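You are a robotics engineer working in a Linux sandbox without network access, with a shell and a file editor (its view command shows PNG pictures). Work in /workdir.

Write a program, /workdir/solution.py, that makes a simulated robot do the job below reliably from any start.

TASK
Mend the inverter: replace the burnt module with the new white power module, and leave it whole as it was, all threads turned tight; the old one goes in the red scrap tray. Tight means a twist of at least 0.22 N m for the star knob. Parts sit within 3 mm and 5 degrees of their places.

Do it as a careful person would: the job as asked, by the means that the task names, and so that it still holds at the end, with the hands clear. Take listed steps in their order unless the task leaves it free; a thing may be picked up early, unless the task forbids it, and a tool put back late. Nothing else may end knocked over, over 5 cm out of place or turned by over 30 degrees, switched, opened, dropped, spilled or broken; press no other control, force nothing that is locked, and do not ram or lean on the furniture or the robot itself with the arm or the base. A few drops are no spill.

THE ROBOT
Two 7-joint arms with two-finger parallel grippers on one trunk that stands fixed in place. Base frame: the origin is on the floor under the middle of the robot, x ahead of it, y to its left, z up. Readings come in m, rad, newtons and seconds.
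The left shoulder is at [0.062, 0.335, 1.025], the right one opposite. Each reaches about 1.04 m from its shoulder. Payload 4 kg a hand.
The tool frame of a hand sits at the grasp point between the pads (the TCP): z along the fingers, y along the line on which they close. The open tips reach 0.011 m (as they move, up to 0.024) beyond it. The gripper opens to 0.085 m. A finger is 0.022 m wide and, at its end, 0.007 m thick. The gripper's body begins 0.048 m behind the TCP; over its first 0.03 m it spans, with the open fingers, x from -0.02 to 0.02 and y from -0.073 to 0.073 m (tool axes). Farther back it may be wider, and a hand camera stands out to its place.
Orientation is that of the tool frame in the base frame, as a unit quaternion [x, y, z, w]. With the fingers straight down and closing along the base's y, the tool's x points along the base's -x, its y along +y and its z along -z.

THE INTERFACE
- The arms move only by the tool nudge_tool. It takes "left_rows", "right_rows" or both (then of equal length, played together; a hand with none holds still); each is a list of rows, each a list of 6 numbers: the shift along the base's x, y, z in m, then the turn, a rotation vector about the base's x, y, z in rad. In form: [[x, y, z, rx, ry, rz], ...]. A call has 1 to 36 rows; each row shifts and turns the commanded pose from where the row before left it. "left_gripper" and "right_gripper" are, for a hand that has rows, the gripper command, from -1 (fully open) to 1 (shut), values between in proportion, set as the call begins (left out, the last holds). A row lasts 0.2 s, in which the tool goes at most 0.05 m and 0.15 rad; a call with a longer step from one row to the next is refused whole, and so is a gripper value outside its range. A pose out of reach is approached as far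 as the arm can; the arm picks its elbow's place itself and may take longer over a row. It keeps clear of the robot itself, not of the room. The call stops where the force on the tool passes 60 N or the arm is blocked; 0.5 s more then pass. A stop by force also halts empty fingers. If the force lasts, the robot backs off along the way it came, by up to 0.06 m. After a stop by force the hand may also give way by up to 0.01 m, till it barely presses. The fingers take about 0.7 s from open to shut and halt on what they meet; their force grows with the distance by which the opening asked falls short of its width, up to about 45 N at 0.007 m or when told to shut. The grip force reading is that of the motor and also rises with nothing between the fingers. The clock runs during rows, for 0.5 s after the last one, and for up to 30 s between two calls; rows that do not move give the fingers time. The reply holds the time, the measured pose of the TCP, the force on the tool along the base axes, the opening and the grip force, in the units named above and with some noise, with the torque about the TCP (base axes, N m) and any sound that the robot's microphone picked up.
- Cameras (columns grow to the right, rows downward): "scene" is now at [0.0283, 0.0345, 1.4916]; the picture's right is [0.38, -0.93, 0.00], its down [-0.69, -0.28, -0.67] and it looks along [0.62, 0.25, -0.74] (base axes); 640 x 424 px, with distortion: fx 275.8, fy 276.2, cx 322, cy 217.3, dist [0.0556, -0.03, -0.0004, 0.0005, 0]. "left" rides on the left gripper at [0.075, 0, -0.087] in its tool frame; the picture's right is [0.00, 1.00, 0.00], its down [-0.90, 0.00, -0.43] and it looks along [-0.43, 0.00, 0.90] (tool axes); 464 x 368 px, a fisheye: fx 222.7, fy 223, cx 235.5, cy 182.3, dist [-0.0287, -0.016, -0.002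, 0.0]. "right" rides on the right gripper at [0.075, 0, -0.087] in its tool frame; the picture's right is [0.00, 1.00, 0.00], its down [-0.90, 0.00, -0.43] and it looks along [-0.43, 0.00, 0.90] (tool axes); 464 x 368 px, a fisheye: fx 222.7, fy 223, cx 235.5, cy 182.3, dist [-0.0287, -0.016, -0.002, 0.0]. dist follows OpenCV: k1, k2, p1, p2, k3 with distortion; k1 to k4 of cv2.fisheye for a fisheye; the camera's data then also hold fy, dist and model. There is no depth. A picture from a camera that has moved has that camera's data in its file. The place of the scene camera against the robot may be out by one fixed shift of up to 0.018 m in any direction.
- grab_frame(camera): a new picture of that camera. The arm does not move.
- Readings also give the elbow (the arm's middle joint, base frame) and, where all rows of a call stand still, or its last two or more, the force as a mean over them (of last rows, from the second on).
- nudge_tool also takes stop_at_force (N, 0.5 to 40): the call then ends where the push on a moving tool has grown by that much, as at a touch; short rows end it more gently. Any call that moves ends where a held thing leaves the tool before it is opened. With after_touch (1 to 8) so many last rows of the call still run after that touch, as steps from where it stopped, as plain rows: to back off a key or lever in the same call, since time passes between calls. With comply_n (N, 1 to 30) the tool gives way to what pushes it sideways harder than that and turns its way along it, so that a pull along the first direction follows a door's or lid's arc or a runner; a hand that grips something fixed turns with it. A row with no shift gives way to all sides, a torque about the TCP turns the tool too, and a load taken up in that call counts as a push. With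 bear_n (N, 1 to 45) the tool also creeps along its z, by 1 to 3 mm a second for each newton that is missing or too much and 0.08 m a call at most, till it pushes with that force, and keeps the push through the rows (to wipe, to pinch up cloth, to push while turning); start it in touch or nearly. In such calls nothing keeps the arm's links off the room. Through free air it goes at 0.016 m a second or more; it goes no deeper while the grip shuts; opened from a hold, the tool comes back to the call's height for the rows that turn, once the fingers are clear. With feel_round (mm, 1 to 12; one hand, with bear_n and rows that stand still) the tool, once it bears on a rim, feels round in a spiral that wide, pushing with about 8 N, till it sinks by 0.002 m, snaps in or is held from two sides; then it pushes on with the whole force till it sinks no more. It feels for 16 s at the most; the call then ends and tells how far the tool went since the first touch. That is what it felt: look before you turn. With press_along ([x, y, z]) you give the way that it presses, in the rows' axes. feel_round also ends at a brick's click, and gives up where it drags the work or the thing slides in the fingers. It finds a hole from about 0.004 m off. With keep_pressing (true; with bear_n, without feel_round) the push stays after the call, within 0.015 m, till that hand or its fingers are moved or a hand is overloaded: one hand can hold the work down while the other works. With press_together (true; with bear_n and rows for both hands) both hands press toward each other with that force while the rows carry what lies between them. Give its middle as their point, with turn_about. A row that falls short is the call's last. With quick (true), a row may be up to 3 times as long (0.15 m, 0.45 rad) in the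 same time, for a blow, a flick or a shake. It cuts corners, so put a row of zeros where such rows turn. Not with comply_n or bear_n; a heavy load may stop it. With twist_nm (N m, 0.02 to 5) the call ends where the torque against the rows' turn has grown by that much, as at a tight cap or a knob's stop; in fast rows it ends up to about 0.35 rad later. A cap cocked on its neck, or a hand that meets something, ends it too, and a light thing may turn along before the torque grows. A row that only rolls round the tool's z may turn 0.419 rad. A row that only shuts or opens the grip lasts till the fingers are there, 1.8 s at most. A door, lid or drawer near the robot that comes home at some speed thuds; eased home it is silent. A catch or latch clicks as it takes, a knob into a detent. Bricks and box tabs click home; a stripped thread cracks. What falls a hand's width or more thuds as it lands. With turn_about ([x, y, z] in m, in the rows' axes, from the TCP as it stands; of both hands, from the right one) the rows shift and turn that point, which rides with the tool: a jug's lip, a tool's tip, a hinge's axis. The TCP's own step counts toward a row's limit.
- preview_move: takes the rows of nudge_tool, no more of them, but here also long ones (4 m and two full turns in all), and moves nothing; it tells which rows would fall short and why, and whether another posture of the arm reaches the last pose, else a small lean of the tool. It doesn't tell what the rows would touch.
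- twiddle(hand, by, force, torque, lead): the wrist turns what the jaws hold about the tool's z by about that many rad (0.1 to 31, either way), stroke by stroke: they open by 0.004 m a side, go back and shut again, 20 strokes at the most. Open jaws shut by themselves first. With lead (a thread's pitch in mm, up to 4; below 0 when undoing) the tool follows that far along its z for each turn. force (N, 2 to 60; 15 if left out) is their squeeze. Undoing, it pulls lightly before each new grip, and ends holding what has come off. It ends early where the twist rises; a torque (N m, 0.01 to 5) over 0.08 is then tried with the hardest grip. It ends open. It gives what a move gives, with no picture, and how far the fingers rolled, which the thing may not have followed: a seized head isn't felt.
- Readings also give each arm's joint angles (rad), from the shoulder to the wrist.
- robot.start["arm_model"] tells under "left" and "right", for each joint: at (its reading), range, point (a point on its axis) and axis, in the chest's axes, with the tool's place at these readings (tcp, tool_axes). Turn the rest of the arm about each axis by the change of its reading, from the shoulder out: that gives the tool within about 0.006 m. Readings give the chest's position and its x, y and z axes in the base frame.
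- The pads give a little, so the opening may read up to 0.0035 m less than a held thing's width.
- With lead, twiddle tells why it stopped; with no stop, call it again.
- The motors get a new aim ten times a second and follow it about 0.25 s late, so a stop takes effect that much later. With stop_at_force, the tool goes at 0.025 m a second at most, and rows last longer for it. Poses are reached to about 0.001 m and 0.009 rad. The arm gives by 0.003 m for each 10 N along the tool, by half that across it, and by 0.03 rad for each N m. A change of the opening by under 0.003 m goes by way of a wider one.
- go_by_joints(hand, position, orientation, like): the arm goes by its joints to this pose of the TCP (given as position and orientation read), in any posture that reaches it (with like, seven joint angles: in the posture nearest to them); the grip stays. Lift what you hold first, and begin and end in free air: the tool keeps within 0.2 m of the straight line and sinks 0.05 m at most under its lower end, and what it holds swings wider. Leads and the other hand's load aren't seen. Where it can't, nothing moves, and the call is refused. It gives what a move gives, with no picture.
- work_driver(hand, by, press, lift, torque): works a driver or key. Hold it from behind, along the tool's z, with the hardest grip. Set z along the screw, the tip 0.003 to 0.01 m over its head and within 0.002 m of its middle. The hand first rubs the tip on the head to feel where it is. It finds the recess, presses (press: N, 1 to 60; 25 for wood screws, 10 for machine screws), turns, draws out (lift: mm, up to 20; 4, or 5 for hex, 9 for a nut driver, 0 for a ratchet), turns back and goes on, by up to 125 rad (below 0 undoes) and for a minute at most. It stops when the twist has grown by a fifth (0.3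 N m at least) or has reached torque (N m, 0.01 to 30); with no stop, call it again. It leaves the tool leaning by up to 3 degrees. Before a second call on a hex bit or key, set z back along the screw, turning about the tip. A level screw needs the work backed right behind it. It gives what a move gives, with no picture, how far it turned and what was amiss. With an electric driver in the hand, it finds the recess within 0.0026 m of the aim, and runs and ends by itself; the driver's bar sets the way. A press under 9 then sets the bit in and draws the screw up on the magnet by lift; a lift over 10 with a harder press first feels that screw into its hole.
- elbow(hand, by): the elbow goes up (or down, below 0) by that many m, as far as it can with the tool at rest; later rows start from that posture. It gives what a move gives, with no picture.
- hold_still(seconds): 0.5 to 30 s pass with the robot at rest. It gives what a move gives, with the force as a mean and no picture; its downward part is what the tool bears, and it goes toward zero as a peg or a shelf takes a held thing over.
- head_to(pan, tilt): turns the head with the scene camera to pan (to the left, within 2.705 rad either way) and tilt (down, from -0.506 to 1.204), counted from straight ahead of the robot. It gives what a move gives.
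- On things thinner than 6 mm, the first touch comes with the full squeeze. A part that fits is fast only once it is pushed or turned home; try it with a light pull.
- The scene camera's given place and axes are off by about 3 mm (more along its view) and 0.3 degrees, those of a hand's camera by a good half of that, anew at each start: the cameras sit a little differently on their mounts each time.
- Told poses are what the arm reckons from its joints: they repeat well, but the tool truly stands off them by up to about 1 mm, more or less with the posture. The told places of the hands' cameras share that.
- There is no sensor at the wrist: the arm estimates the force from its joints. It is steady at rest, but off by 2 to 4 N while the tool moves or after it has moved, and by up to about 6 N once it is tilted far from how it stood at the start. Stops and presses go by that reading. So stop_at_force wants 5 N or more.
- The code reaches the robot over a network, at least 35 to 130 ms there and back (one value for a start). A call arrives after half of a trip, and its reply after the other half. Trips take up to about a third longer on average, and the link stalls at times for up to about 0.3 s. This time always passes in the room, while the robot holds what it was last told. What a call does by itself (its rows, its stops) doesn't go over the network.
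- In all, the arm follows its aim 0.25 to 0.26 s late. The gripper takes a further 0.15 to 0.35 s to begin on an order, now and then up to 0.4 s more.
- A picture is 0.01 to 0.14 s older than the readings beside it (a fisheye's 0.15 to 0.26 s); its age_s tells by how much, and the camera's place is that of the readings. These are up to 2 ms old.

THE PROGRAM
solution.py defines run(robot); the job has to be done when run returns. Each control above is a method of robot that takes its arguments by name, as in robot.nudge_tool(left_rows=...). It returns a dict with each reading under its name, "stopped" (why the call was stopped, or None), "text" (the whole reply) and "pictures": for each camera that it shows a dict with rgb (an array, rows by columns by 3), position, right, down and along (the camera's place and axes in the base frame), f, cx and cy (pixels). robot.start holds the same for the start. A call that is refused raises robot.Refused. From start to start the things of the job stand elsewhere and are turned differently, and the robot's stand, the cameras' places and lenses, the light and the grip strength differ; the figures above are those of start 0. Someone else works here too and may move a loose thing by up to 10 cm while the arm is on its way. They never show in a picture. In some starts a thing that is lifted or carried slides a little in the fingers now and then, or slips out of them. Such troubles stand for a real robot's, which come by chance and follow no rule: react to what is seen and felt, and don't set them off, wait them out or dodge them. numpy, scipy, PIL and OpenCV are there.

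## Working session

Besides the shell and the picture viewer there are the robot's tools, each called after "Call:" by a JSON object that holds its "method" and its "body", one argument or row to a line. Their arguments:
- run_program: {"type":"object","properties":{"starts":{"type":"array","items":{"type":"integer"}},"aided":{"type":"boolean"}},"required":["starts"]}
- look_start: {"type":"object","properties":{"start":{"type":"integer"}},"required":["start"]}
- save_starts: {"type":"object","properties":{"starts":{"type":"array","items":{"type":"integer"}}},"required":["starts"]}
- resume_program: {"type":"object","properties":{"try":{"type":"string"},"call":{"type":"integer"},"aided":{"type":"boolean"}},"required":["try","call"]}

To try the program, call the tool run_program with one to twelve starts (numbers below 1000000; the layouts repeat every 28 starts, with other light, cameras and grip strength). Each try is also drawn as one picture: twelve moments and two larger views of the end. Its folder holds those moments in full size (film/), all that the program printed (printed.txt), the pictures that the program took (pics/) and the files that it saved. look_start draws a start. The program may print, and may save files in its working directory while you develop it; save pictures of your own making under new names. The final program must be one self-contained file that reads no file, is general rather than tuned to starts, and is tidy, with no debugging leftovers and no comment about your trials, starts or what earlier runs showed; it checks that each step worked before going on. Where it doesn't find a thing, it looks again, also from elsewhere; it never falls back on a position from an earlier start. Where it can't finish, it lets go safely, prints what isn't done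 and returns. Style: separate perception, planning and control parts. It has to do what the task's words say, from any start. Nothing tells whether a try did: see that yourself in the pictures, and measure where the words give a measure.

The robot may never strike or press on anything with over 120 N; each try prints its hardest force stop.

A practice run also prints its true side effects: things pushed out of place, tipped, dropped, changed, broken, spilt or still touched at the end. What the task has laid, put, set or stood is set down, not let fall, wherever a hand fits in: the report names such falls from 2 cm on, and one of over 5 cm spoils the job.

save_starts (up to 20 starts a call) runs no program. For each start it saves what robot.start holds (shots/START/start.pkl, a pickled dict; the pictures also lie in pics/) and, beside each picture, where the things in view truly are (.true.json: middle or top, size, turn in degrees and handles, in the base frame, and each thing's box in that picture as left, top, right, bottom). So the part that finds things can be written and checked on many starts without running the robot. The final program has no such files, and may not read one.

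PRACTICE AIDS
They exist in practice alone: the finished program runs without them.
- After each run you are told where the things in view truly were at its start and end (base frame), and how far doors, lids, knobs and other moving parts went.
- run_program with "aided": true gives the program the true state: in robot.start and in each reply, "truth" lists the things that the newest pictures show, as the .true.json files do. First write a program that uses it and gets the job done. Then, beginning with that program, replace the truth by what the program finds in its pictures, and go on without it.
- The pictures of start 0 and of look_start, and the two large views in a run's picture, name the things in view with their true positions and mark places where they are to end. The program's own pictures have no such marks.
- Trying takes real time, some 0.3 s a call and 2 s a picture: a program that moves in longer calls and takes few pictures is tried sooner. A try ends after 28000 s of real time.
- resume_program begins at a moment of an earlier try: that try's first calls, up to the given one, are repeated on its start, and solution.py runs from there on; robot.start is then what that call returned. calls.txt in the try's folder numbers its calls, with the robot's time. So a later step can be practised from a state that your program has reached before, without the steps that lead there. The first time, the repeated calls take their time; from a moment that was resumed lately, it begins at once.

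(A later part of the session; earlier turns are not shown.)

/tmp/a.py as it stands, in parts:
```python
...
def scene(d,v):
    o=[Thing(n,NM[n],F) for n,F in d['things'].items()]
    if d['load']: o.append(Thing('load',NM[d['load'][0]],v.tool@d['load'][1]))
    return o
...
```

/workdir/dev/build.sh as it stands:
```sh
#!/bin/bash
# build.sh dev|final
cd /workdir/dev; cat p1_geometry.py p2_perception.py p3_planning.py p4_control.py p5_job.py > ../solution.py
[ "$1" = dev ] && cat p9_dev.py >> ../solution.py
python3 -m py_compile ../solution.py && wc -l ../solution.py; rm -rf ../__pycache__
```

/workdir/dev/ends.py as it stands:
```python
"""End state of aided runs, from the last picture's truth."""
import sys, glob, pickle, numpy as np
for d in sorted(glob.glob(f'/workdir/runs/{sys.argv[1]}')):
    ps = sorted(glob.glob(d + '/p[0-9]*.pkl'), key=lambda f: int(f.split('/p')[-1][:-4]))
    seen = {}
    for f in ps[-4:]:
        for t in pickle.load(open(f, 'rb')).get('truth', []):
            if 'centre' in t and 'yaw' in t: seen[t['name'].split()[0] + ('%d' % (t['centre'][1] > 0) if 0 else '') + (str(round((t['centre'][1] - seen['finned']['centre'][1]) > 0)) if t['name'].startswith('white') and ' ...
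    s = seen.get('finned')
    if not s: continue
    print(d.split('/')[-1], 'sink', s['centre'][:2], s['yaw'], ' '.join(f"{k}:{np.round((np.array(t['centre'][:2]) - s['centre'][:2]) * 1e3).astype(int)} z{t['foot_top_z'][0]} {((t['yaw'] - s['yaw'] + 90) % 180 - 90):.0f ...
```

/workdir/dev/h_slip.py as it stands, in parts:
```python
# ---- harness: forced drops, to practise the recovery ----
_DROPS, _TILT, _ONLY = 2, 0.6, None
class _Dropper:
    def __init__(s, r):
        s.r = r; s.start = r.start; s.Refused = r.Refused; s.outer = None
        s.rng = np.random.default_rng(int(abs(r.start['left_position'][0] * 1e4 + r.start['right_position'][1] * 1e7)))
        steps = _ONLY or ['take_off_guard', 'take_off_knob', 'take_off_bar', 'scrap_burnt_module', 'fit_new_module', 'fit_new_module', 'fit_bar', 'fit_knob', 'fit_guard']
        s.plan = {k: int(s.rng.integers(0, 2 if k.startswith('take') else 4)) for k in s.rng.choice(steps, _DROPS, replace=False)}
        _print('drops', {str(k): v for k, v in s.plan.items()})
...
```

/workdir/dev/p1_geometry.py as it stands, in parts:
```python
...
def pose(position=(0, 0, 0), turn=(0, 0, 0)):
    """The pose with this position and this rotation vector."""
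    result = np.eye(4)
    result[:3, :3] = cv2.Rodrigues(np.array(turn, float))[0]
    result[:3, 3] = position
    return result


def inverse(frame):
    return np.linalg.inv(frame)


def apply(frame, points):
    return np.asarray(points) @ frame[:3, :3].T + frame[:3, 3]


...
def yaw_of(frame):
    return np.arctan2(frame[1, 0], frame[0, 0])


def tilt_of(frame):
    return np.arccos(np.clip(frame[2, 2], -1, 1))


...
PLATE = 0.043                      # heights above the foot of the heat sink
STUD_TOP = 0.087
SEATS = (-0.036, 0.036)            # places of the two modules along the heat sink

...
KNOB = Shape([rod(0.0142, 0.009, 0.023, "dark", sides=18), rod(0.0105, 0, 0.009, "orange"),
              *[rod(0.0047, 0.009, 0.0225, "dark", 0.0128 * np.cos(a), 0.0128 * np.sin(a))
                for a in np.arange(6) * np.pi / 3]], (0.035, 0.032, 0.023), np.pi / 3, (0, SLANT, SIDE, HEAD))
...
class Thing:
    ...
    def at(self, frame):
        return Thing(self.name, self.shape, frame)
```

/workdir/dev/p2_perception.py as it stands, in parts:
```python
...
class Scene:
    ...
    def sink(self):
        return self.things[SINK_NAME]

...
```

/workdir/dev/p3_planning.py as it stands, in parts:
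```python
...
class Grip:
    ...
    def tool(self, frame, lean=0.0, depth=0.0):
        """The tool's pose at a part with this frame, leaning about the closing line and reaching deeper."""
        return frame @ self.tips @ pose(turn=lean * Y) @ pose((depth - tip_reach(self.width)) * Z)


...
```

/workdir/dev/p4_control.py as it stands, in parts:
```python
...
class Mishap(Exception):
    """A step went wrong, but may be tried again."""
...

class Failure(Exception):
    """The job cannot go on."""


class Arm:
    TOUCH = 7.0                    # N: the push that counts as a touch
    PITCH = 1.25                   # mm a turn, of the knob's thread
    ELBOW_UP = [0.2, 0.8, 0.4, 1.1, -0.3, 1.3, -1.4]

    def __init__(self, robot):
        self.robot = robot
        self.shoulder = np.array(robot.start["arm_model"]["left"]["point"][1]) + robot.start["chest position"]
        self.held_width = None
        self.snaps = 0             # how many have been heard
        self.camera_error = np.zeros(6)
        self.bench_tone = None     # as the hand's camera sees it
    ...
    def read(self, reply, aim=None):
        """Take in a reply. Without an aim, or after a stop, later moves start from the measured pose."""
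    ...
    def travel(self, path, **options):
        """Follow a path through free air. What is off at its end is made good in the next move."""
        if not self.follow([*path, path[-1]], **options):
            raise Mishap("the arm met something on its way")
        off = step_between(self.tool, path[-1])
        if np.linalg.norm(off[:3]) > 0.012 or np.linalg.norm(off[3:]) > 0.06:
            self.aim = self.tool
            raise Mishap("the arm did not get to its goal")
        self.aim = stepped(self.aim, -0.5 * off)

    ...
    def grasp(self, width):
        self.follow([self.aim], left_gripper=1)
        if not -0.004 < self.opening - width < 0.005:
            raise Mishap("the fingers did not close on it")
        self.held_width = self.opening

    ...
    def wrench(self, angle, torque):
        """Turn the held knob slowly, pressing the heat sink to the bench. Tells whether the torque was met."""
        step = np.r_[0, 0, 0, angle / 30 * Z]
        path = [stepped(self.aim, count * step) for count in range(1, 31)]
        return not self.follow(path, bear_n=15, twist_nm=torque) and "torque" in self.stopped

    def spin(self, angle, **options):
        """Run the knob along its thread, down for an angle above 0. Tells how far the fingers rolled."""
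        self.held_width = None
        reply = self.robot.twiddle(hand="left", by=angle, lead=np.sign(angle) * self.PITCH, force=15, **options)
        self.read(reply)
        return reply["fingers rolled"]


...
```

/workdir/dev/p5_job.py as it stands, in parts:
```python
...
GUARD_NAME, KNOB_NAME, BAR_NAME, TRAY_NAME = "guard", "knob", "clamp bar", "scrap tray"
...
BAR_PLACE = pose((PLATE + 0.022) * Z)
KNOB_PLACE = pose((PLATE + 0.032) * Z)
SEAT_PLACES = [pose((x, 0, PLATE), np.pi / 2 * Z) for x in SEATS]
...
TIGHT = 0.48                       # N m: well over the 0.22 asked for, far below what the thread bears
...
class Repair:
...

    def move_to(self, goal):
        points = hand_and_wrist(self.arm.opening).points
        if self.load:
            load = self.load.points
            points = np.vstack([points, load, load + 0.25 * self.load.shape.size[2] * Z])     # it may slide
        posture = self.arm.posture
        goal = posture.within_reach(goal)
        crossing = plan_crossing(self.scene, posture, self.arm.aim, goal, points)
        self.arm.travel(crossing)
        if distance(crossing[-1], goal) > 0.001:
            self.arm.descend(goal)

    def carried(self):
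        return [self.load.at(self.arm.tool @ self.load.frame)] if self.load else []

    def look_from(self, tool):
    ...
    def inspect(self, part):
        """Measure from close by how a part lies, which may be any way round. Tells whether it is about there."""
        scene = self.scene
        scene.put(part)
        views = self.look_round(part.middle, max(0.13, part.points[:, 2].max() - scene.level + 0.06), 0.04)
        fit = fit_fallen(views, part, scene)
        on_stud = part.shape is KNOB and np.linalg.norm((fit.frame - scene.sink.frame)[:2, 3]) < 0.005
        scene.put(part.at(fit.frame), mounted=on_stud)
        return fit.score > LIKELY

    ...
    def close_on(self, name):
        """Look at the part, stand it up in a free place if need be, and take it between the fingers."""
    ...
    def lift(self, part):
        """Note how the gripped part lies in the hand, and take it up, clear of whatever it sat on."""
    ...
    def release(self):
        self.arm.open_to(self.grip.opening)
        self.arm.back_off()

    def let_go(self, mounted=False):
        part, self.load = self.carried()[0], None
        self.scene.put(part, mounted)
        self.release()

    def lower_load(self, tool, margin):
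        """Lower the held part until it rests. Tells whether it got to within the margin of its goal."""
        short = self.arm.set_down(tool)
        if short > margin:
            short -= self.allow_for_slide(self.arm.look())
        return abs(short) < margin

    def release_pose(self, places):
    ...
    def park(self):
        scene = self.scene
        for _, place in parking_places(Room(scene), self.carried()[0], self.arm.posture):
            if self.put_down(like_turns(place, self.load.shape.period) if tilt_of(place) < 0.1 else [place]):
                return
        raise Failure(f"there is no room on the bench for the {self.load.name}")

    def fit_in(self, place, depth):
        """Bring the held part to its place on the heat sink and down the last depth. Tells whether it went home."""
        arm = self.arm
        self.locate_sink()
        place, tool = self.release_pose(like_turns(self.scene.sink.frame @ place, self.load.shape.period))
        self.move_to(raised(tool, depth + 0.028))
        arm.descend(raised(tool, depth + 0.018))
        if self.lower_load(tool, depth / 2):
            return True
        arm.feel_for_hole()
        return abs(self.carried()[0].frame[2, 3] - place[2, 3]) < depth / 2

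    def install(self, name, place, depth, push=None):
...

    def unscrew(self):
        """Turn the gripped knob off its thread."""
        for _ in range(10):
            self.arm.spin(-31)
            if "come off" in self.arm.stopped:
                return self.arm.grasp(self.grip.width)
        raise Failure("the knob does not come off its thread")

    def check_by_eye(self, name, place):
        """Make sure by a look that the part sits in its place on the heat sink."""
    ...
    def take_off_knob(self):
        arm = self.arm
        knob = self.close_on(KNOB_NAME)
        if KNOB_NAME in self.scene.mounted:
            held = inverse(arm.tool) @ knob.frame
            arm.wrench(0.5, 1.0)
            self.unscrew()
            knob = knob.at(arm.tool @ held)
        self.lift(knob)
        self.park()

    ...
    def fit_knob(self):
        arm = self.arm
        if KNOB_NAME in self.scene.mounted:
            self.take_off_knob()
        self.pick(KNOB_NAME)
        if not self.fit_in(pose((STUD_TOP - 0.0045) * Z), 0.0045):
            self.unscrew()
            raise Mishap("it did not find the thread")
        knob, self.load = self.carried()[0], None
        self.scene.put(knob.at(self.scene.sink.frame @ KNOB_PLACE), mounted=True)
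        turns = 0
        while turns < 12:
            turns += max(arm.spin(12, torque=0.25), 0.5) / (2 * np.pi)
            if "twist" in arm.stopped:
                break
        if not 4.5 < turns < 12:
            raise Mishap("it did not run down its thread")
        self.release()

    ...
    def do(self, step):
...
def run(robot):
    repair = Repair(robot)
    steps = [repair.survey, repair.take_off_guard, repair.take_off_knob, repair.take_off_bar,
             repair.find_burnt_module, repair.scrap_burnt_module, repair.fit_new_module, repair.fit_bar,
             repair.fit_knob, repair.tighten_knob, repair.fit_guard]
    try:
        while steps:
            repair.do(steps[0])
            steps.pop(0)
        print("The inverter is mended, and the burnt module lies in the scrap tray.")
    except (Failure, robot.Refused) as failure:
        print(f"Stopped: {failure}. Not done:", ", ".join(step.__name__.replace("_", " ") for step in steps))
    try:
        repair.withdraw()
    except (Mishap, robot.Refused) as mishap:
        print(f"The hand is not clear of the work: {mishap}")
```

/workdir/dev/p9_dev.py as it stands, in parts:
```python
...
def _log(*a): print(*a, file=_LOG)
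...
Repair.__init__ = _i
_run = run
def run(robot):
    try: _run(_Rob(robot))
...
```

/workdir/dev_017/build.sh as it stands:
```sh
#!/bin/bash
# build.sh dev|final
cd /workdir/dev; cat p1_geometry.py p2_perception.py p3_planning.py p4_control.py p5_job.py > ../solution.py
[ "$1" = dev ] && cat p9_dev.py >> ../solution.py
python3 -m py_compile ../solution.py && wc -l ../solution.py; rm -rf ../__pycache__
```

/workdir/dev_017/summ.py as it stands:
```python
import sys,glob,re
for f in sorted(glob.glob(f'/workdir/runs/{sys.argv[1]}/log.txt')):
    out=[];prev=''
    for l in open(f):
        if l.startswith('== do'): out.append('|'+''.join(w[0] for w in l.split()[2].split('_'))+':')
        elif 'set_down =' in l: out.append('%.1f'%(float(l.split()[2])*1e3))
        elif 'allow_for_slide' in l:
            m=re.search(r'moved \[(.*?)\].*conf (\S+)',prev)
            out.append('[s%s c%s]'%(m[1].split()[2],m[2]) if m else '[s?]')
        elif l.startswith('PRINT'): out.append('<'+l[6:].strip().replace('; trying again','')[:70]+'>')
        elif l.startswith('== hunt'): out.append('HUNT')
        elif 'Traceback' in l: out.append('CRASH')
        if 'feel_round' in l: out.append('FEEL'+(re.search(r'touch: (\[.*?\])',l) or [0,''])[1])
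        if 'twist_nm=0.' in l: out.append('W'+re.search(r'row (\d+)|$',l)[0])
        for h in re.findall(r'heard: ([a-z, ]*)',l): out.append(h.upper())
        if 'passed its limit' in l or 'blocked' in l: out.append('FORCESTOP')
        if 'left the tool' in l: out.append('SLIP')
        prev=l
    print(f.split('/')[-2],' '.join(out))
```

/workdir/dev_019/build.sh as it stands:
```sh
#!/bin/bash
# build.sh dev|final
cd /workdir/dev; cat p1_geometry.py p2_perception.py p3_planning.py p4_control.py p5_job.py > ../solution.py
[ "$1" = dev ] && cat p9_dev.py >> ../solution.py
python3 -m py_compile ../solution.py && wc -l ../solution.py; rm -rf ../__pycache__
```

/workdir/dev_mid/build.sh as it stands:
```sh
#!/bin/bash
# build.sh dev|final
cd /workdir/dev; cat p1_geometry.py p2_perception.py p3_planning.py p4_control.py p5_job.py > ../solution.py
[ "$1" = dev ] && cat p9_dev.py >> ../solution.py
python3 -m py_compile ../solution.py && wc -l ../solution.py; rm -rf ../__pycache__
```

```bash
cd /workdir && grep PIC runs/024_start42/log.txt | sed -n 17,20p | grep -o '^[0-9]*\|orange[^;]*' | tr '\n' ' '; sed -n '/^72 /,/^80 /p' runs/024_start42/log.txt | grep -v PIC | cut -c1-170 | head -5
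```

```text
65 orange [0.61, 0.546] 0.74 y60.0 t90 76 orange [0.655, 0.492] 0.74 y57.0 t90 78 orange [0.655, 0.492] 0.74 y57.0 t90 80 orange [0.655, 0.492] 0.74 y57.0 t90 72 t194 nudge_tool left_rows=11x sum [ 21.9 -12.7  43.9] 0.0 -> [588.7 470.6 826.4] yaw 149.6 tilt 30.2 w 0.0 F [-0.4, -2.3, -1.2] Tz -0.23 j7 0.586  
73 t197 nudge_tool left_rows=9x sum [  0.   0. 122.] -0.0 -> [588.7 469.8 948.1] yaw 149.8 tilt 30.2 w 0.0 F [0.0, -3.0, -0.5] Tz -0.22 j7 0.67  
74 t199 nudge_tool left_rows=1x sum [0. 0. 0.] 0.0 left_gripper=-1.0 -> [588.3 470.2 948.1] yaw 149.6 tilt 30.1 w 0.0851 F [-0.9, -2.5, -1.5] Tz -0.18 j7 0.668  
== hunt
75 t202 nudge_tool left_rows=10x sum [20.9 76.3  0.6] -25.4 -> [608.9 546.1 948.6] yaw 123.5 tilt 0.1 w 0.0851 F [0.0, -0.7, 0.1] Tz -0.01 j7 1.272  
```

```bash
cd /workdir && cp -r dev dev_024 && python3 - <<'EOF'
import re
def sub(path, old, new):
    s = open(path).read()
    assert s.count(old) == 1, (path, s.count(old), old)
    open(path, 'w').write(s.replace(old, new))
J, C, G = 'dev/p5_job.py', 'dev/p4_control.py', 'dev/p1_geometry.py'
sub(G, '''STUD_TOP = 0.087
''', '''KNOB_SEAT = 0.075                  # of the knob's foot, when it is screwed down
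THREAD_START = 0.0825              # and when its thread first takes
STUD_TOP = 0.087
PITCH = 0.00125                    # of that thread
''')
sub(J, 'KNOB_PLACE = pose((PLATE + 0.032) * Z)', 'KNOB_PLACE = pose(KNOB_SEAT * Z)')
sub(C, '''    PITCH = 1.25                   # mm a turn, of the knob's thread
''', '')
sub(C, '''class Failure(Exception):''', '''class FellShort(Mishap):
    """The arm did not get to its goal, though nothing was in its way."""


class Failure(Exception):''')
sub(C, 'raise Mishap("the arm did not get to its goal")', 'raise FellShort("the arm did not get to its goal")')
sub(C, '''    def spin(self, angle, **options):''', '''    def spin(self, angle):''')
sub(C, 'lead=np.sign(angle) * self.PITCH, force=15, **options)', 'lead=np.sign(angle) * 1000 * PITCH, force=15, torque=0.25)')
sub(J, '''    def move_to(self, goal):
''', '''    def move_to(self, goal, replan=True):
        """Go up, across and down to the goal. If the wrist runs out of range, plan anew from there."""
''')
sub(J, '''        self.arm.travel(crossing)
''', '''        try:
            self.arm.travel(crossing)
        except FellShort:
            if not replan:
                raise
            return self.move_to(goal, replan=False)
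''')
sub(J, '''        on_stud = part.shape is KNOB and np.linalg.norm((fit.frame - scene.sink.frame)[:2, 3]) < 0.005
        scene.put(part.at(fit.frame), mounted=on_stud)
''', '''        *aside, height = apply(inverse(scene.sink.frame), fit.frame[:3, 3])
        if part.shape is KNOB and tilt_of(fit.frame) < 0.25 and np.hypot(*aside) < 0.005:
            self.note_knob(min(height, THREAD_START), yaw_of(fit.frame))
        else:
            scene.put(part.at(fit.frame))
''')
sub(J, '''        return abs(short) < margin
''', '''        return -0.0085 < short < margin
''')
sub(J, '''        """Lower the held part until it rests. Tells whether it got to within the margin of its goal."""''',
 '''        """Lower the held part until it rests. Tells whether it does so less than the margin above its goal."""''')
sub(J, '''    def unscrew(self):
        """Turn the gripped knob off its thread."""
        for _ in range(10):
            self.arm.spin(-31)
            if "come off" in self.arm.stopped:
                return self.arm.grasp(self.grip.width)
        raise Failure("the knob does not come off its thread")
''', '''    def knob_height(self):
        return self.scene.things[KNOB_NAME].frame[2, 3] - self.scene.level

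    def note_knob(self, height, yaw=None):
        """Note that the knob is on the stud with its foot at this height; without a yaw, square to the fingers."""
        yaw = yaw_of(self.arm.tool) + np.pi if yaw is None else yaw
        knob = Thing(KNOB_NAME, KNOB, pose(apply(self.scene.sink.frame, max(height, KNOB_SEAT) * Z), yaw * Z))
        self.scene.put(knob, mounted=True)
        return knob

    def spin_knob(self, angle):
        """Run the knob along its thread for a spell, then bring the fingers level with it. Tells the turns made."""
        arm = self.arm
        turns = arm.spin(angle) / (2 * np.pi)
        knob = self.note_knob(min(self.knob_height() - turns * PITCH, THREAD_START))
        if "nothing" in arm.stopped:
            raise Mishap("the fingers lost the knob")
        if not arm.stopped:
            arm.travel([self.grip.tool(knob.frame)])
        return turns

    def unscrew(self):
        """Turn the gripped knob off its thread, and take it up."""
        arm = self.arm
        if self.knob_height() > THREAD_START - 0.002:
            arm.wrench(-1.2, TIGHT)            # from the very start of its thread it does not turn back
        else:
            arm.wrench(0.5, 1.0)
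        for _ in range(8):
            self.spin_knob(-31)
            if arm.stopped:
                break
        if "come off" not in arm.stopped:
            raise Mishap("the knob does not come off its thread")
        arm.grasp(self.grip.width)
        self.lift(self.note_knob(STUD_TOP))
''')
sub(J, '''        arm = self.arm
        knob = self.close_on(KNOB_NAME)
        if KNOB_NAME in self.scene.mounted:
            held = inverse(arm.tool) @ knob.frame
            arm.wrench(0.5, 1.0)
            self.unscrew()
            knob = knob.at(arm.tool @ held)
        self.lift(knob)
        self.park()
''', '''        knob = self.close_on(KNOB_NAME)
        if KNOB_NAME in self.scene.mounted:
            self.unscrew()
        else:
            self.lift(knob)
        self.park()
''')
sub(J, '''        if not self.fit_in(pose((STUD_TOP - 0.0045) * Z), 0.0045):
            self.unscrew()
            raise Mishap("it did not find the thread")
        knob, self.load = self.carried()[0], None
        self.scene.put(knob.at(self.scene.sink.frame @ KNOB_PLACE), mounted=True)
        turns = 0
        while turns < 12:
            turns += max(arm.spin(12, torque=0.25), 0.5) / (2 * np.pi)
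            if "twist" in arm.stopped:
                break
        if not 4.5 < turns < 12:
            raise Mishap("it did not run down its thread")
''', '''        engaged = self.fit_in(pose(THREAD_START * Z), STUD_TOP - THREAD_START)
        self.load = None
        self.note_knob(THREAD_START)
        if not engaged:
            self.unscrew()
            raise Mishap("it did not find the thread")
        turns = 0
        for _ in range(7):
            turns += self.spin_knob(12)
            if arm.stopped:
                break
        if turns < 4.5 or "twist" not in arm.stopped:
            raise Mishap("it did not run down its thread")
''')
EOF
grep -n "check_by_eye" dev/p5_job.py
```

```text
383:    def check_by_eye(self, name, place):
492:        self.check_by_eye(BAR_NAME, BAR_PLACE)
525:        self.check_by_eye(BAR_NAME, BAR_PLACE)
532:        self.check_by_eye(GUARD_NAME, GUARD_PLACE)
```

```bash
cd /workdir && python3 - <<'EOF'
def sub(path, old, new):
    s = open(path).read()
    assert s.count(old) == 1, (path, s.count(old), old)
    open(path, 'w').write(s.replace(old, new))
J = 'dev/p5_job.py'
sub(J, '''        self.release()
        self.check_by_eye(BAR_NAME, BAR_PLACE)
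''', '''        self.release()
        try:
            self.check_by_eye(BAR_NAME, BAR_PLACE)
        except Mishap:
            for step in (self.take_off_knob, self.fit_bar, self.fit_knob):
                self.do(step)
            raise
''')
sub(J, '''    except (Failure, robot.Refused) as failure:
''', '''    except Exception as failure:               # whatever went wrong, the hand still has to let go safely
''')
sub('dev/p9_dev.py', '''_run = run
''', '''_do0 = Repair.do
def _do1(s, step):
    try: return _do0(s, step)
    except Failure: raise
    except Exception: _log(_tb.format_exc()); raise
Repair.do = _do1
_run = run
''')
EOF
grep -h calibrate runs/01[789]*/log.txt runs/02[04]*/log.txt | sed -E 's/.*vis ([0-9.]+) conf ([0-9.]+) ref ([0-9.]+).*/\2-\3/' | sort | uniq -c | tr '\n' ';'; echo; grep -h 'search \(new module\|scrap tray\)' runs/019*/log.txt runs/02[04]*/log.txt | sed -E 's/ *search ([a-z]+).*vis ([0-9.]+) conf ([0-9.]+) ref ([0-9.]+).*/\1 \2 \3 \4/' | awk '{s=($3-$4)*($2/0.8>1?1:$2/0.8); print $1, s}' | sort -k2 -n | head -8 | tr '\n' ';'; dev/build.sh dev
```

```text
      1 0.49-0.25;      1 0.52-0.27;      1 0.93-0.00;      1 0.93-0.05;      2 0.94-0.00;     13 0.95-0.00;     21 0.96-0.00;      9 0.97-0.00;      1 0.98-0.00;
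new -1;new -1;new -1;scrap -1;new -0.198375;new -0.06;new 0;new 0;1832 ../solution.py
```

```bash
cd /workdir && grep -A1 'calibrate.*conf 0.[45]' runs/0[12]*/log.txt | cut -c1-200; grep -c 'calibrate' runs/01[789]*/log.txt runs/02[04]*/log.txt | grep -v ':1$' | tr '\n' ' '; echo; for f in runs/019*/log.txt runs/02[04]*/log.txt; do awk '/== do survey/,/== do take_off_guard/' $f | grep -E 'search (new module|scrap tray)|== hunt' | sed -E 's/ *search ([a-z]+).*vis ([0-9.]+) conf ([0-9.]+) ref ([0-9.]+).*/\1 \2 \3 \4/' | awk '{s=($3-$4)*($2/0.8>1?1:$2/0.8); printf "%s %.2f ", $1, s}'; echo -n '| '; done
```

```text
runs/017_start14/log.txt:      calibrate guard [664.6 251.8 781.7] yaw -90.2 tilt 0.0 moved [ 1.1 14.2 -3.7 -0.   0.  -2.2] vis 1.00 conf 0.49 ref 0.25 [-0.0021  0.0011  0.0037 -0.0016 -0.0021  0.0018
runs/017_start14/log.txt-16 t34 nudge_tool left_rows=16x sum [  0.2 -48.9  69.9] 84.2 -> [663.7 238.2 965.1] yaw -5.7 tilt 0.2 w 0.0853 F [-0.1, 0.7, 0.2] Tz 0.06 j7 -2.897  
--
runs/017_start14/log.txt:      calibrate guard [664.6 323.3 780.7] yaw -89.9 tilt 0.0 moved [-0.3  1.  -0.8 -0.   0.   1.7] vis 1.00 conf 0.52 ref 0.27 [-0.0026  0.001   0.0042 -0.001   0.0009  0.0007
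runs/017_start14/log.txt-25 t53 nudge_tool left_rows=16x sum [ 1.4 84.8 66.2] 84.2 -> [664.2 322.5 961.8] yaw -5.7 tilt 0.4 w 0.0853 F [-0.5, -0.5, 0.7] Tz -0.04 j7 -2.747  
runs/017_start14/log.txt:3 
scrap 0.83 new 0.74 | scrap 0.83 new 0.82 | scrap 0.66 new 0.95 | scrap 0.78 new 0.79 | scrap 0.77 new 0.93 | scrap 0.80 new 0.93 | scrap 0.85 new 0.98 | scrap 0.82 new 0.92 | scrap 0.62 new 0.85 | scrap 0.62 new 0.89 | scrap 0.56 == 0.00 scrap 0.57 scrap 0.32 scrap 0.48 scrap -1.00 scrap 0.70 new 0.48 == 0.00 new 0.48 new 0.41 new 0.56 new 0.67 | scrap 0.65 new 0.91 | scrap 0.47 == 0.00 scrap 0.47 scrap 0.36 scrap 0.37 scrap 0.41 scrap 0.59 scrap 0.20 scrap 0.75 new 0.89 | scrap 0.82 new 0.16 == 0.00 new 0.00 new 0.00 new 0.00 new -1.00 new -1.00 new -1.00 new -0.06 new 0.00 new 0.00 new -0.20 new 0.72 | scrap 0.85 new 0.63 | scrap 0.73 new 0.98 | scrap 0.83 new 0.56 == 0.00 new 0.52 new 0.48 new 0.86 | scrap 0.76 new 0.93 | scrap 0.74 new 0.97 | scrap 0.77 new 0.84 | scrap 0.83 new 0.90 | scrap 0.80 new 0.79 | scrap 0.81 new 0.72 | scrap 0.77 new 0.80 | scrap 0.95 new 0.99 | scrap 0.99 new 1.00 | scrap 0.91 new 1.00 | scrap 0.97 new 1.00 | scrap 0.96 new 1.00 | scrap 0.97 new 1.00 | scrap 0.97 new 1.00 | scrap 0.98 new 1.00 | 
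```

```bash
cd /workdir && dev/build.sh dev && sed "s/_DROPS, _TILT, _ONLY = 2, 0.6, None/_DROPS, _TILT, _ONLY = 2, 0.4, ['take_off_knob', 'fit_knob']/; s/2 if k.startswith('take') else 4/2 if k.startswith('take') else 6/" dev/h_slip.py >> solution.py && python3 -m py_compile solution.py && rm -rf __pycache__
```

```text
1832 ../solution.py
```

Call:
{"method": "run_program", "body": {
  "starts": [48,49,50,51,52,53,54,55],
  "aided": true
}}

```text
start 48: the program ran to its end; ended at 659 s after 161 calls; force stops 0; side effects: none; picture: runs/027_start48/film.png
truly, at the start (base frame, m): white power module middle [0.665, 0.471, 0.795], turned -90.0 degrees; white power module middle [0.561, 0.317, 0.752], turned 82.0 degrees; blue clamp bar middle [0.665, 0.435, 0.81], turned -90.0 degrees; orange finger guard middle [0.665, 0.435, 0.816], turned -90.0 degrees; burnt module middle [0.665, 0.399, 0.795], turned -90.0 degrees; red scrap tray top [0.72, 0.257, 0.744], turned -90.0 degrees; grey caddy middle [0.651, 0.075, 0.753], turned -90.0 degrees
truly, at the end (base frame, m): white power module middle [0.665, 0.471, 0.795], turned -90.0 degrees; white power module middle [0.561, 0.317, 0.752], turned 82.0 degrees; blue clamp bar middle [0.665, 0.435, 0.81], turned -90.0 degrees; star knob middle [0.58, 0.605, 0.756], turned 153.0 degrees; orange finger guard middle [0.561, 0.655, 0.772], turned -90.0 degrees; burnt module middle [0.665, 0.399, 0.795], turned -90.0 degrees; red scrap tray top [0.72, 0.257, 0.744], turned -90.0 degrees; finned heat sink middle [0.665, 0.435, 0.783], turned -90.0 degrees; red scrap tray middle [0.72, 0.257, 0.751], turned -90.0 degrees; leaflet middle [0.937, 0.477, 0.873], turned -72.0 degrees
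drops {'fit_knob': 2, 'take_off_knob': 1}
take off knob: it slipped out of the fingers; trying again
Stopped: the knob was not found. Not done: take off knob, take off bar, find burnt module, scrap burnt module, fit new module, fit bar, fit knob, tighten knob, fit guard

start 49: the program ran to its end; ended at 1037 s after 321 calls; force stops 0; side effects: none; picture: runs/027_start49/film.png
truly, at the start (base frame, m): white power module middle [0.665, 0.321, 0.795], turned -90.0 degrees; white power module middle [0.541, 0.156, 0.752], turned 23.0 degrees; blue clamp bar middle [0.665, 0.285, 0.81], turned -90.0 degrees; orange finger guard middle [0.665, 0.285, 0.816], turned -90.0 degrees; burnt module middle [0.665, 0.249, 0.795], turned -90.0 degrees; red scrap tray top [0.72, 0.107, 0.744], turned -90.0 degrees; finned heat sink middle [0.665, 0.285, 0.783], turned -90.0 degrees; grey caddy middle [0.651, -0.075, 0.753], turned -90.0 degrees
truly, at the end (base frame, m): white power module middle [0.666, 0.321, 0.795], turned -90.0 degrees; white power module middle [0.666, 0.249, 0.795], turned 90.0 degrees; blue clamp bar middle [0.666, 0.286, 0.81], turned -90.0 degrees; orange finger guard middle [0.665, 0.285, 0.816], turned -90.0 degrees; burnt module middle [0.722, 0.105, 0.756], turned -179.0 degrees; red scrap tray top [0.72, 0.107, 0.744], turned -90.0 degrees; finned heat sink middle [0.665, 0.285, 0.783], turned -90.0 degrees; red scrap tray middle [0.72, 0.107, 0.751], turned -90.0 degrees; grey caddy middle [0.651, -0.075, 0.753], turned -90.0 degrees; leaflet middle [0.963, 0.278, 0.873], turned -90.0 degrees
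drops {'take_off_knob': 0, 'fit_knob': 1}
take off knob: it slipped out of the fingers; trying again
fit knob: it slipped out of the fingers; trying again
The inverter is mended, and the burnt module lies in the scrap tray.

start 50: the program ran to its end; ended at 1047 s after 333 calls; force stops 0; side effects: none; picture: runs/027_start50/film.png
truly, at the start (base frame, m): white power module middle [0.665, 0.321, 0.795], turned -90.0 degrees; white power module middle [0.585, 0.132, 0.752], turned -37.0 degrees; blue clamp bar middle [0.665, 0.285, 0.81], turned -90.0 degrees; orange finger guard middle [0.665, 0.285, 0.816], turned -90.0 degrees; burnt module middle [0.665, 0.249, 0.795], turned -90.0 degrees; red scrap tray top [0.72, 0.107, 0.744], turned -90.0 degrees; finned heat sink middle [0.665, 0.285, 0.783], turned -90.0 degrees
truly, at the end (base frame, m): white power module middle [0.666, 0.321, 0.795], turned -90.0 degrees; white power module middle [0.666, 0.249, 0.795], turned 90.0 degrees; blue clamp bar middle [0.666, 0.285, 0.81], turned -90.0 degrees; orange finger guard middle [0.665, 0.285, 0.816], turned -90.0 degrees; burnt module middle [0.722, 0.106, 0.756], turned 180.0 degrees; red scrap tray top [0.72, 0.107, 0.744], turned -90.0 degrees; finned heat sink middle [0.665, 0.285, 0.783], turned -90.0 degrees; red scrap tray middle [0.72, 0.107, 0.751], turned -90.0 degrees; leaflet middle [0.919, 0.317, 0.873], turned -96.0 degrees; grey caddy middle [0.651, -0.075, 0.753], turned -90.0 degrees
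drops {'fit_knob': 4, 'take_off_knob': 1}
take off knob: it slipped out of the fingers; trying again
fit bar: it slipped out of the fingers; trying again
fit knob: it slipped out of the fingers; trying again
The inverter is mended, and the burnt module lies in the scrap tray.

start 51: the program ran to its end; ended at 1191 s after 368 calls; force stops 0; side effects: none; picture: runs/027_start51/film.png
truly, at the start (base frame, m): white power module middle [0.665, 0.371, 0.795], turned -90.0 degrees; blue clamp bar middle [0.665, 0.335, 0.81], turned -90.0 degrees; orange finger guard middle [0.665, 0.335, 0.816], turned -90.0 degrees; burnt module middle [0.665, 0.299, 0.795], turned -90.0 degrees; red scrap tray top [0.72, 0.157, 0.744], turned -90.0 degrees; grey caddy middle [0.651, -0.025, 0.753], turned -90.0 degrees; finned heat sink middle [0.665, 0.335, 0.783], turned -90.0 degrees
truly, at the end (base frame, m): white power module middle [0.666, 0.371, 0.795], turned -90.0 degrees; white power module middle [0.666, 0.299, 0.795], turned -90.0 degrees; blue clamp bar middle [0.666, 0.335, 0.81], turned -90.0 degrees; orange finger guard middle [0.665, 0.335, 0.816], turned -90.0 degrees; burnt module middle [0.723, 0.157, 0.756], turned -180.0 degrees; red scrap tray top [0.72, 0.157, 0.744], turned -90.0 degrees; finned heat sink middle [0.665, 0.335, 0.783], turned -90.0 degrees; red scrap tray middle [0.72, 0.157, 0.751], turned -90.0 degrees; leaflet middle [0.909, 0.36, 0.873], turned -90.0 degrees; grey caddy middle [0.651, -0.025, 0.753], turned -90.0 degrees
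drops {'fit_knob': 3, 'take_off_knob': 1}
take off knob: it slipped out of the fingers; trying again
fit knob: it slipped out of the fingers; trying again
The inverter is mended, and the burnt module lies in the scrap tray.

start 52: the program ran to its end; ended at 935 s after 279 calls; force stops 0; side effects: none; picture: runs/027_start52/film.png
truly, at the start (base frame, m): white power module middle [0.665, 0.471, 0.795], turned -90.0 degrees; white power module middle [0.592, 0.259, 0.752], turned 131.0 degrees; blue clamp bar middle [0.665, 0.435, 0.81], turned -90.0 degrees; orange finger guard middle [0.665, 0.435, 0.816], turned -90.0 degrees; burnt module middle [0.665, 0.399, 0.795], turned -90.0 degrees; red scrap tray top [0.72, 0.257, 0.744], turned -90.0 degrees; grey caddy middle [0.651, 0.075, 0.753], turned -90.0 degrees; finned heat sink middle [0.665, 0.435, 0.783], turned -90.0 degrees
truly, at the end (base frame, m): white power module middle [0.665, 0.471, 0.795], turned -90.0 degrees; white power module middle [0.665, 0.399, 0.795], turned -90.0 degrees; blue clamp bar middle [0.665, 0.435, 0.81], turned -90.0 degrees; orange finger guard middle [0.665, 0.434, 0.816], turned -90.0 degrees; burnt module middle [0.721, 0.256, 0.756], turned 179.0 degrees; red scrap tray top [0.72, 0.257, 0.744], turned -90.0 degrees; finned heat sink middle [0.665, 0.434, 0.783], turned -90.0 degrees; red scrap tray middle [0.72, 0.257, 0.751], turned -90.0 degrees; leaflet middle [0.934, 0.42, 0.873], turned -92.0 degrees; grey caddy middle [0.651, 0.075, 0.753], turned -90.0 degrees
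drops {'fit_knob': 2, 'take_off_knob': 0}
take off knob: it slipped out of the fingers; trying again
fit knob: it slipped out of the fingers; trying again
The inverter is mended, and the burnt module lies in the scrap tray.

start 53: the program ran to its end; ended at 1082 s after 370 calls; force stops 1, the hardest at 60 N; side effects: none; picture: runs/027_start53/film.png
truly, at the start (base frame, m): white power module middle [0.665, 0.371, 0.795], turned -90.0 degrees; white power module middle [0.536, 0.143, 0.752], turned -172.0 degrees; blue clamp bar middle [0.665, 0.335, 0.81], turned -90.0 degrees; orange finger guard middle [0.665, 0.335, 0.816], turned -90.0 degrees; burnt module middle [0.665, 0.299, 0.795], turned -90.0 degrees; red scrap tray top [0.72, 0.157, 0.744], turned -90.0 degrees; finned heat sink middle [0.665, 0.335, 0.783], turned -90.0 degrees; leaflet middle [0.918, 0.404, 0.873], turned -84.0 degrees
truly, at the end (base frame, m): white power module middle [0.666, 0.371, 0.795], turned -90.0 degrees; white power module middle [0.666, 0.299, 0.795], turned -90.0 degrees; blue clamp bar middle [0.665, 0.335, 0.81], turned -90.0 degrees; star knob middle [0.626, 0.754, 0.751], turned -73.0 degrees; orange finger guard middle [0.665, 0.581, 0.772], turned -90.0 degrees; burnt module middle [0.721, 0.156, 0.756], turned -179.0 degrees; red scrap tray top [0.72, 0.157, 0.744], turned -90.0 degrees; tone generator middle [0.545, 1.055, 0.792], turned 180.0 degrees; kit tester middle [0.38, 1.06, 0.8], turned 180.0 degrees; soldering station cord middle [0.765, 0.941, 0.779]; bench supply cord middle [0.195, 0.94, 0.78]
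drops {'fit_knob': 0, 'take_off_knob': 1}
take off knob: it slipped out of the fingers; trying again
take off knob: the fingers met something on the way down; trying again
fit knob: it slipped out of the fingers; trying again
fit knob: the fingers did not close on it; trying again
fit knob: the fingers did not close on it; trying again
fit knob: the arm met something on its way; trying again
fit knob: the arm met something on its way; trying again
Stopped: it went wrong too often. Not done: fit knob, tighten knob, fit guard

start 54: the program ran to its end; ended at 957 s after 279 calls; force stops 0; side effects: none; picture: runs/027_start54/film.png
truly, at the start (base frame, m): white power module middle [0.665, 0.321, 0.795], turned -90.0 degrees; white power module middle [0.588, 0.106, 0.752], turned 7.0 degrees; blue clamp bar middle [0.665, 0.285, 0.81], turned -90.0 degrees; orange finger guard middle [0.665, 0.285, 0.816], turned -90.0 degrees; burnt module middle [0.665, 0.249, 0.795], turned -90.0 degrees; red scrap tray top [0.712, 0.119, 0.744], turned 74.0 degrees; finned heat sink middle [0.665, 0.285, 0.783], turned -90.0 degrees; grey caddy middle [0.651, -0.075, 0.753], turned -90.0 degrees
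truly, at the end (base frame, m): white power module middle [0.666, 0.321, 0.795], turned -90.0 degrees; white power module middle [0.666, 0.248, 0.795], turned 90.0 degrees; blue clamp bar middle [0.664, 0.286, 0.81], turned -90.0 degrees; orange finger guard middle [0.665, 0.285, 0.816], turned -90.0 degrees; burnt module middle [0.714, 0.118, 0.756], turned 166.0 degrees; red scrap tray top [0.712, 0.119, 0.744], turned 74.0 degrees; finned heat sink middle [0.665, 0.285, 0.783], turned -90.0 degrees; red scrap tray middle [0.712, 0.119, 0.751], turned 74.0 degrees; grey caddy middle [0.651, -0.075, 0.753], turned -90.0 degrees; leaflet middle [0.942, 0.316, 0.873], turned -107.0 degrees
drops {'take_off_knob': 0, 'fit_knob': 5}
take off knob: it slipped out of the fingers; trying again
The inverter is mended, and the burnt module lies in the scrap tray.

start 55: the program ran to its end; ended at 935 s after 305 calls; force stops 0; side effects: hb knob on the floor; picture: runs/027_start55/film.png
truly, at the start (base frame, m): white power module middle [0.665, 0.321, 0.795], turned -90.0 degrees; white power module middle [0.565, 0.161, 0.752], turned -138.0 degrees; blue clamp bar middle [0.665, 0.285, 0.81], turned -90.0 degrees; orange finger guard middle [0.665, 0.285, 0.816], turned -90.0 degrees; burnt module middle [0.665, 0.249, 0.795], turned -90.0 degrees; red scrap tray top [0.705, 0.121, 0.744], turned 35.0 degrees; finned heat sink middle [0.665, 0.285, 0.783], turned -90.0 degrees
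truly, at the end (base frame, m): white power module middle [0.665, 0.321, 0.795], turned -90.0 degrees; white power module middle [0.665, 0.249, 0.795], turned -89.0 degrees; blue clamp bar middle [0.666, 0.286, 0.81], turned -90.0 degrees; orange finger guard middle [0.666, 0.531, 0.772], turned -90.0 degrees; burnt module middle [0.707, 0.12, 0.756], turned -55.0 degrees; red scrap tray top [0.705, 0.121, 0.744], turned 35.0 degrees; finned heat sink middle [0.665, 0.285, 0.783], turned -90.0 degrees; red scrap tray middle [0.705, 0.121, 0.751], turned 35.0 degrees; leaflet middle [0.918, 0.339, 0.873], turned -98.0 degrees
drops {'take_off_knob': 0, 'fit_knob': 1}
take off knob: it slipped out of the fingers; trying again
fit knob: it slipped out of the fingers; trying again
Stopped: the knob was not found. Not done: fit knob, tighten knob, fit guard
```

```bash
cd /workdir && python3 dev/summ.py '027*' | sed -E 's/\|s: \|tog: //; s/: it slipped out of the fingers//g; s/\|tob:.*\|fk:/... |fk:/'; for f in runs/027_*/log.txt; do echo -n "$(basename $(dirname $f) | cut -c10-): "; grep -E 'twiddle' $f | sed -E 's/.*(by=-?[0-9]+).*-> \[([0-9. ]+)\].* w ([0-9.]+) .*j7 [-0-9.]+ ?(.*)/\1 \2 \4/' | awk '{printf "%s", $4; if ($0 ~ /come off/) printf "OFF"; if ($0 ~ /nothing/) printf "NOTHING"; if ($0 ~ /twist/) printf "T"; printf " "}'; echo; done
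```

```text
027_start48 POP -0.2 |tok: DROP SLIP <take off knob> HUNT F(r54 0.00) F(r0 0.00) F(r54 0.00) F(r0 0.00) F(r0 0.00) F(r0 0.00) F(r54 0.00) F(r0 0.17) F(r90 0.00) F(r54 0.00) F(r54 0.00) F(r0 0.00) <Stopped: the knob was not found. Not done: take off knob, ta>
027_start49 POP -0.4 |tok: DROP SLIP <take off knob> SLIP HUNT F(r12 0.67) W -0.5 ... |fk: DROP SLIP <fit knob> HUNT F(r90 0.69) {r90 w34 l8>28 to r54 [661. 475.]} 1.0 F(r54 0.83) {r54 w34 l24>30 to r0 [676. 465.]} 0.0 F(r0 0.93) -0.6 |tk: W15 W3 |fg: SNAP 0.3 DONE
027_start50 POP -0.2 |tok: DROP SLIP <take off knob> HUNT F(r0 0.88) -0.1 ... |fk: DROP SLIP <fit knob> HUNT F(r0 0.00) F(r6 0.74) W -0.0 -0.3 |tk: W6 W5 W3 |fg: SNAP 0.3 DONE
027_start51 POP 2.4 |tok: DROP SLIP <take off knob> HUNT F(r0 0.97) {r0 w34 l7>8 to r0 [691. 520.]} 0.4 F(r0 0.93) 0.1 ... |fk: DROP SLIP <fit knob> HUNT F(r180 0.55) {r180 w34 l0>0 to r180 [711. 500.]} 0.9 F(r180 0.63) {r180 w34 l38>52 to r90 [626. 555.]} -0.2 F(r90 0.44) {r90 w34 l45>45 to r0 [621. 565.]} 0.7 F(r0 0.92) 0.0 |tk: W17 W3 |fg: SNAP 0.1 DONE
027_start52 POP -0.2 |tok: DROP SLIP <take off knob> THUD HUNT F(r6 0.75) W -0.9 ... |fk: DROP SLIP <fit knob> HUNT F(r0 0.78) 0.7 |tk: W8 W4 |fg: SNAP 22.6 [s-21.6 c0.96] DONE
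027_start53 POP -0.4 |tok: DROP SLIP <take off knob> HUNT F(r0 0.78) {r0 w32 l7>8 to r0 [560. 505.]} <take off knob: the fingers met something on the way down> HUNT F(r0 0.85) {r0 w32 l8>8 to r0 [555. 570.]} 0.5 F(r0 0.91) 0.1 ... |fk: DROP SLIP <fit knob> THUD HUNT F(r180 0.59) {r180 w34 l15>15 to r180 [560. 710.]} 0.8 F(r180 0.57) {r180 w34 l37>52 to r90 [560. 485.]} SLIP <fit knob: the fingers did not close on it> HUNT F(r180 0.54) {r180 w34 l37>52 to r90 [555. 541.]} <fit knob: the fingers did not close on it> HUNT F(r180 0.52) {r180 w34 l37>52 to r90 [555. 558.]} FORCESTOP <fit knob: the arm met something on its way> HUNT F(r180 0.58) {r180 w34 l38>52 to r90 [555. 558.]} FORCESTOP <fit knob: the arm met something on its way> HUNT F(r180 0.54) <Stopped: it went wrong too often. Not done: fit knob, tighte>
027_start54 POP -0.4 |tok: DROP SLIP <take off knob> HUNT F(r90 0.68) {r90 w34 l45>45 to r0 [675. 579.]} 0.6 F(r0 0.91) HUNT F(r0 0.91) -0.1 ... |fk: -0.5 |tk: W15 W3 |fg: SNAP 0.1 DONE
027_start55 POP -0.2 |tok: DROP SLIP <take off knob> HUNT F(r13 0.68) W -0.3 ... |fk: DROP SLIP <fit knob> HUNT F(r0 0.00) F(r180 0.00) F(r0 0.00) F(r0 0.00) F(r0 0.00) F(r54 0.00) F(r54 0.00) F(r0 0.00) F(r0 0.17) F(r54 0.00) F(r0 0.00) F(r54 0.00) <Stopped: the knob was not found. Not done: fit knob, tighten>
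48: 849.1 851.7 858.2OFF 
49: 846.8 850.6 856.8OFF 857.1OFF 848.5 847.3 845.5 845.T 
50: 847.7 850.3 858.8OFF 856.7OFF 850. 847.6 844.5 845.T 
51: 848.1 850.1 857.8OFF 848.3 847.6 844.1 843.7T 
52: 847.2 849.7 857.OFF 857.2OFF 851.3 846.5 844.8 844.2T 
53: 847.6 850.9 856.3OFF 
54: 847.9 850.8 857.3OFF 850.6 848.9 845.9 845.7T 
55: 846.9 849.1 857.OFF 855.9OFF 
```

```bash
cd /workdir && awk '/== do fit_knob/,0' runs/027_start53/log.txt | grep -E -B3 -A1 'PRINT|FORCED' | grep -v -e PIC -e '^== ' -e '^--' | sed -E 's/nudge_tool left_rows=//; s/Tz [-0-9.]+ //' | cut -c1-215 | head -34; awk '/== do fit_knob/,0' runs/027_start53/log.txt | grep -e fit_fallen -e PLAN | cut -c1-150;  awk '/== do fit_knob/,0' runs/027_start53/log.txt | grep -o 'star[^;]*' | uniq | tr '\n' ';'
```

```text
233 t701 1x sum [0. 0. 0.] 0.0 left_gripper=1 -> [554.8 570.1 769. ] yaw -60.0 tilt 0.0 w 0.032 F [-2.0, 0.9, 0.9] j7 -1.185  
      fit_pose knob [554.4 570.3 738.9] yaw -60.0 tilt 0.0 moved [-0.3 -0.1  0.  -0.  -0.   0.9] roll 0 vis 0.56 conf 0.67 ref 0.13 
FORCED DROP fit_knob  [0.5554, 0.5702, 0.7808]
235 t706 5x sum [ 0.  0. 20.] 0.0 stop_at_force=20 -> [555.4 570.2 780.8] yaw -60.0 tilt 0.0 w 0.032 F [-0.5, 1.3, -0.4] j7 -1.194 the held thing left the tool 
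PRINT fit knob: it slipped out of the fingers; trying again
278 t832 13x sum [  0.4  -0.1 -57.9] -0.0 stop_at_force=15 -> [557.8 661.6 811. ] yaw 89.3 tilt 37.4 w 0.05 F [1.8, -0.6, 1.1] j7 1.166  
279 t836 14x sum [  0.5  32.9 -43.3] -0.0 stop_at_force=10 -> [557.7 694.3 767.5] yaw 89.1 tilt 37.7 w 0.05 F [2.8, -0.3, 2.4] j7 1.134  
280 t838 1x sum [0. 0. 0.] 0.0 left_gripper=1 -> [557.9 694.5 769. ] yaw 89.0 tilt 37.7 w 0.0224 F [2.1, 0.9, 1.7] j7 1.14 stopped in row 1: the held thing left the tool; the commanded pose is now the measured one 
PRINT fit knob: the fingers did not close on it; trying again
301 t900 13x sum [  0.3   0.3 -57.8] -0.1 stop_at_force=15 -> [550.2 672.3 810.6] yaw 81.4 tilt 37.5 w 0.0504 F [0.8, -0.9, 0.6] j7 1.185  
302 t904 14x sum [  5.9  33.  -43. ] -0.2 stop_at_force=10 -> [557.1 705.  768.4] yaw 80.6 tilt 37.9 w 0.0504 F [-0.6, -0.4, 0.0] j7 1.152  
303 t905 1x sum [0. 0. 0.] 0.0 left_gripper=1 -> [557.1 705.  768.3] yaw 80.6 tilt 37.9 w 0.0 F [-0.6, -0.2, 0.2] j7 1.152  
PRINT fit knob: the fingers did not close on it; trying again
321 t960 1x sum [0. 0. 0.] 0.0 left_gripper=-0.18 -> [656.9 729.3 869.8] yaw 138.6 tilt 1.4 w 0.0504 F [0.4, 0.5, -0.7] j7 1.346  
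322 t967 29x sum [-67.2  58.7   0. ] 165.2 -> [597.9 787.9 898. ] yaw -47.0 tilt 30.8 w 0.0504 F [19.0, 7.7, 31.4] j7 -1.347  
323 t969 4x sum [-8.5 -0.1  0. ] 2.9 -> [590.1 790.4 905.9] yaw -44.5 tilt 33.4 w 0.0504 F [-1.6, 3.7, 2.1] j7 -1.368 stopped in row 4: the arm was blocked (hand on something outside); the commanded pose is now the 
PRINT fit knob: the arm met something on its way; trying again
      PLAN knob [625.1 754.1 762.9] yaw -132.7 tilt 0.0 roll 180 w34 lean 38>52 to roll 90 [555. 558.]
344 t1024 1x sum [0. 0. 0.] 0.0 left_gripper=-0.18 -> [586.2 743.3 869.9] yaw 16.6 tilt 0.4 w 0.0504 F [-0.3, 1.5, -0.3] j7 -2.429  ['stops so far: 1']
345 t1028 15x sum [ 2.3 44.5  0. ] -55.0 -> [601.4 790.3 903.4] yaw -38.9 tilt 33.4 w 0.0504 F [1.8, 1.3, 3.2] j7 -1.26 stopped in row 15: the force on the tool passed its limit at 60 N (the readings are from after 
PRINT fit knob: the arm met something on its way; trying again
362 t1066 18x sum [-47.9 -50.2   0. ] 120.1 -> [587.5 743.7 869.4] yaw 16.4 tilt 0.3 w 0.0852 F [-1.6, 1.2, 1.4] j7 -2.398  ['stops so far: 2, the hardest at 60 N']
      fit_fallen knob [624.8 754.3 762.8] yaw 167.0 tilt 0.0 moved [   -0.6     0.2     0.9     0.      0.  -2122.9] roll 180 vis 1.00 conf 0.70 ref 0.16 
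PRINT Stopped: it went wrong too often. Not done: fit knob, tighten knob, fit guard
      fit_fallen knob [774.1 654.1 763. ] yaw -36.9 tilt 0.0 moved [  -1.2   -0.8    1.1   -0.     0.  2284.3] roll 180 vis 1.00 conf 0.74 ref 0.15 
      PLAN knob [774.1 654.1 763. ] yaw -36.9 tilt 0.0 roll 180 w34 lean 15>15 to roll 180 [560. 710.]
      fit_fallen knob [558.6 710.1 762.9] yaw 179.2 tilt 0.0 moved [  -1.3   -0.3    0.1   -3.5   -8.1 3127.6] roll 180 vis 1.00 conf 0.72 ref 0.15 
      PLAN knob [558.6 710.1 762.9] yaw 179.2 tilt 0.0 roll 180 w34 lean 37>52 to roll 90 [560. 485.]
      fit_fallen knob [559.2 721.2 763. ] yaw -129.0 tilt 0.0 moved [   -0.5     0.1     1.     -0.     -0.  -1018.3] roll 180 vis 1.00 conf 0.71 ref 
      PLAN knob [559.2 721.2 763. ] yaw -129.0 tilt 0.0 roll 180 w34 lean 37>52 to roll 90 [555. 541.]
      fit_fallen knob [625.4 754.1 762.9] yaw -133.2 tilt 0.0 moved [ -0.8  -1.1   1.    0.   -0.  -31.1] roll 180 vis 1.00 conf 0.69 ref 0.17 
      PLAN knob [625.4 754.1 762.9] yaw -133.2 tilt 0.0 roll 180 w34 lean 37>52 to roll 90 [555. 558.]
      fit_fallen knob [625.1 754.1 762.9] yaw -132.7 tilt 0.0 moved [-0.3 -0.   1.  -0.  -0.  23.6] roll 180 vis 1.00 conf 0.72 ref 0.14 
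      PLAN knob [625.1 754.1 762.9] yaw -132.7 tilt 0.0 roll 180 w34 lean 38>52 to roll 90 [555. 558.]
      fit_fallen knob [624.8 754.3 762.8] yaw 167.0 tilt 0.0 moved [   -0.6     0.2     0.9     0.      0.  -2122.9] roll 180 vis 1.00 conf 0.70 ref 0
star [0.555, 0.57] 0.74 y0.0 t0;star [0.775, 0.654] 0.74 y-97.0 t180;star [0.559, 0.71] 0.74 y-60.0 t180;star [0.56, 0.721] 0.74 y-69.0 t180;star [0.626, 0.754] 0.74 y-73.0 t180;
```

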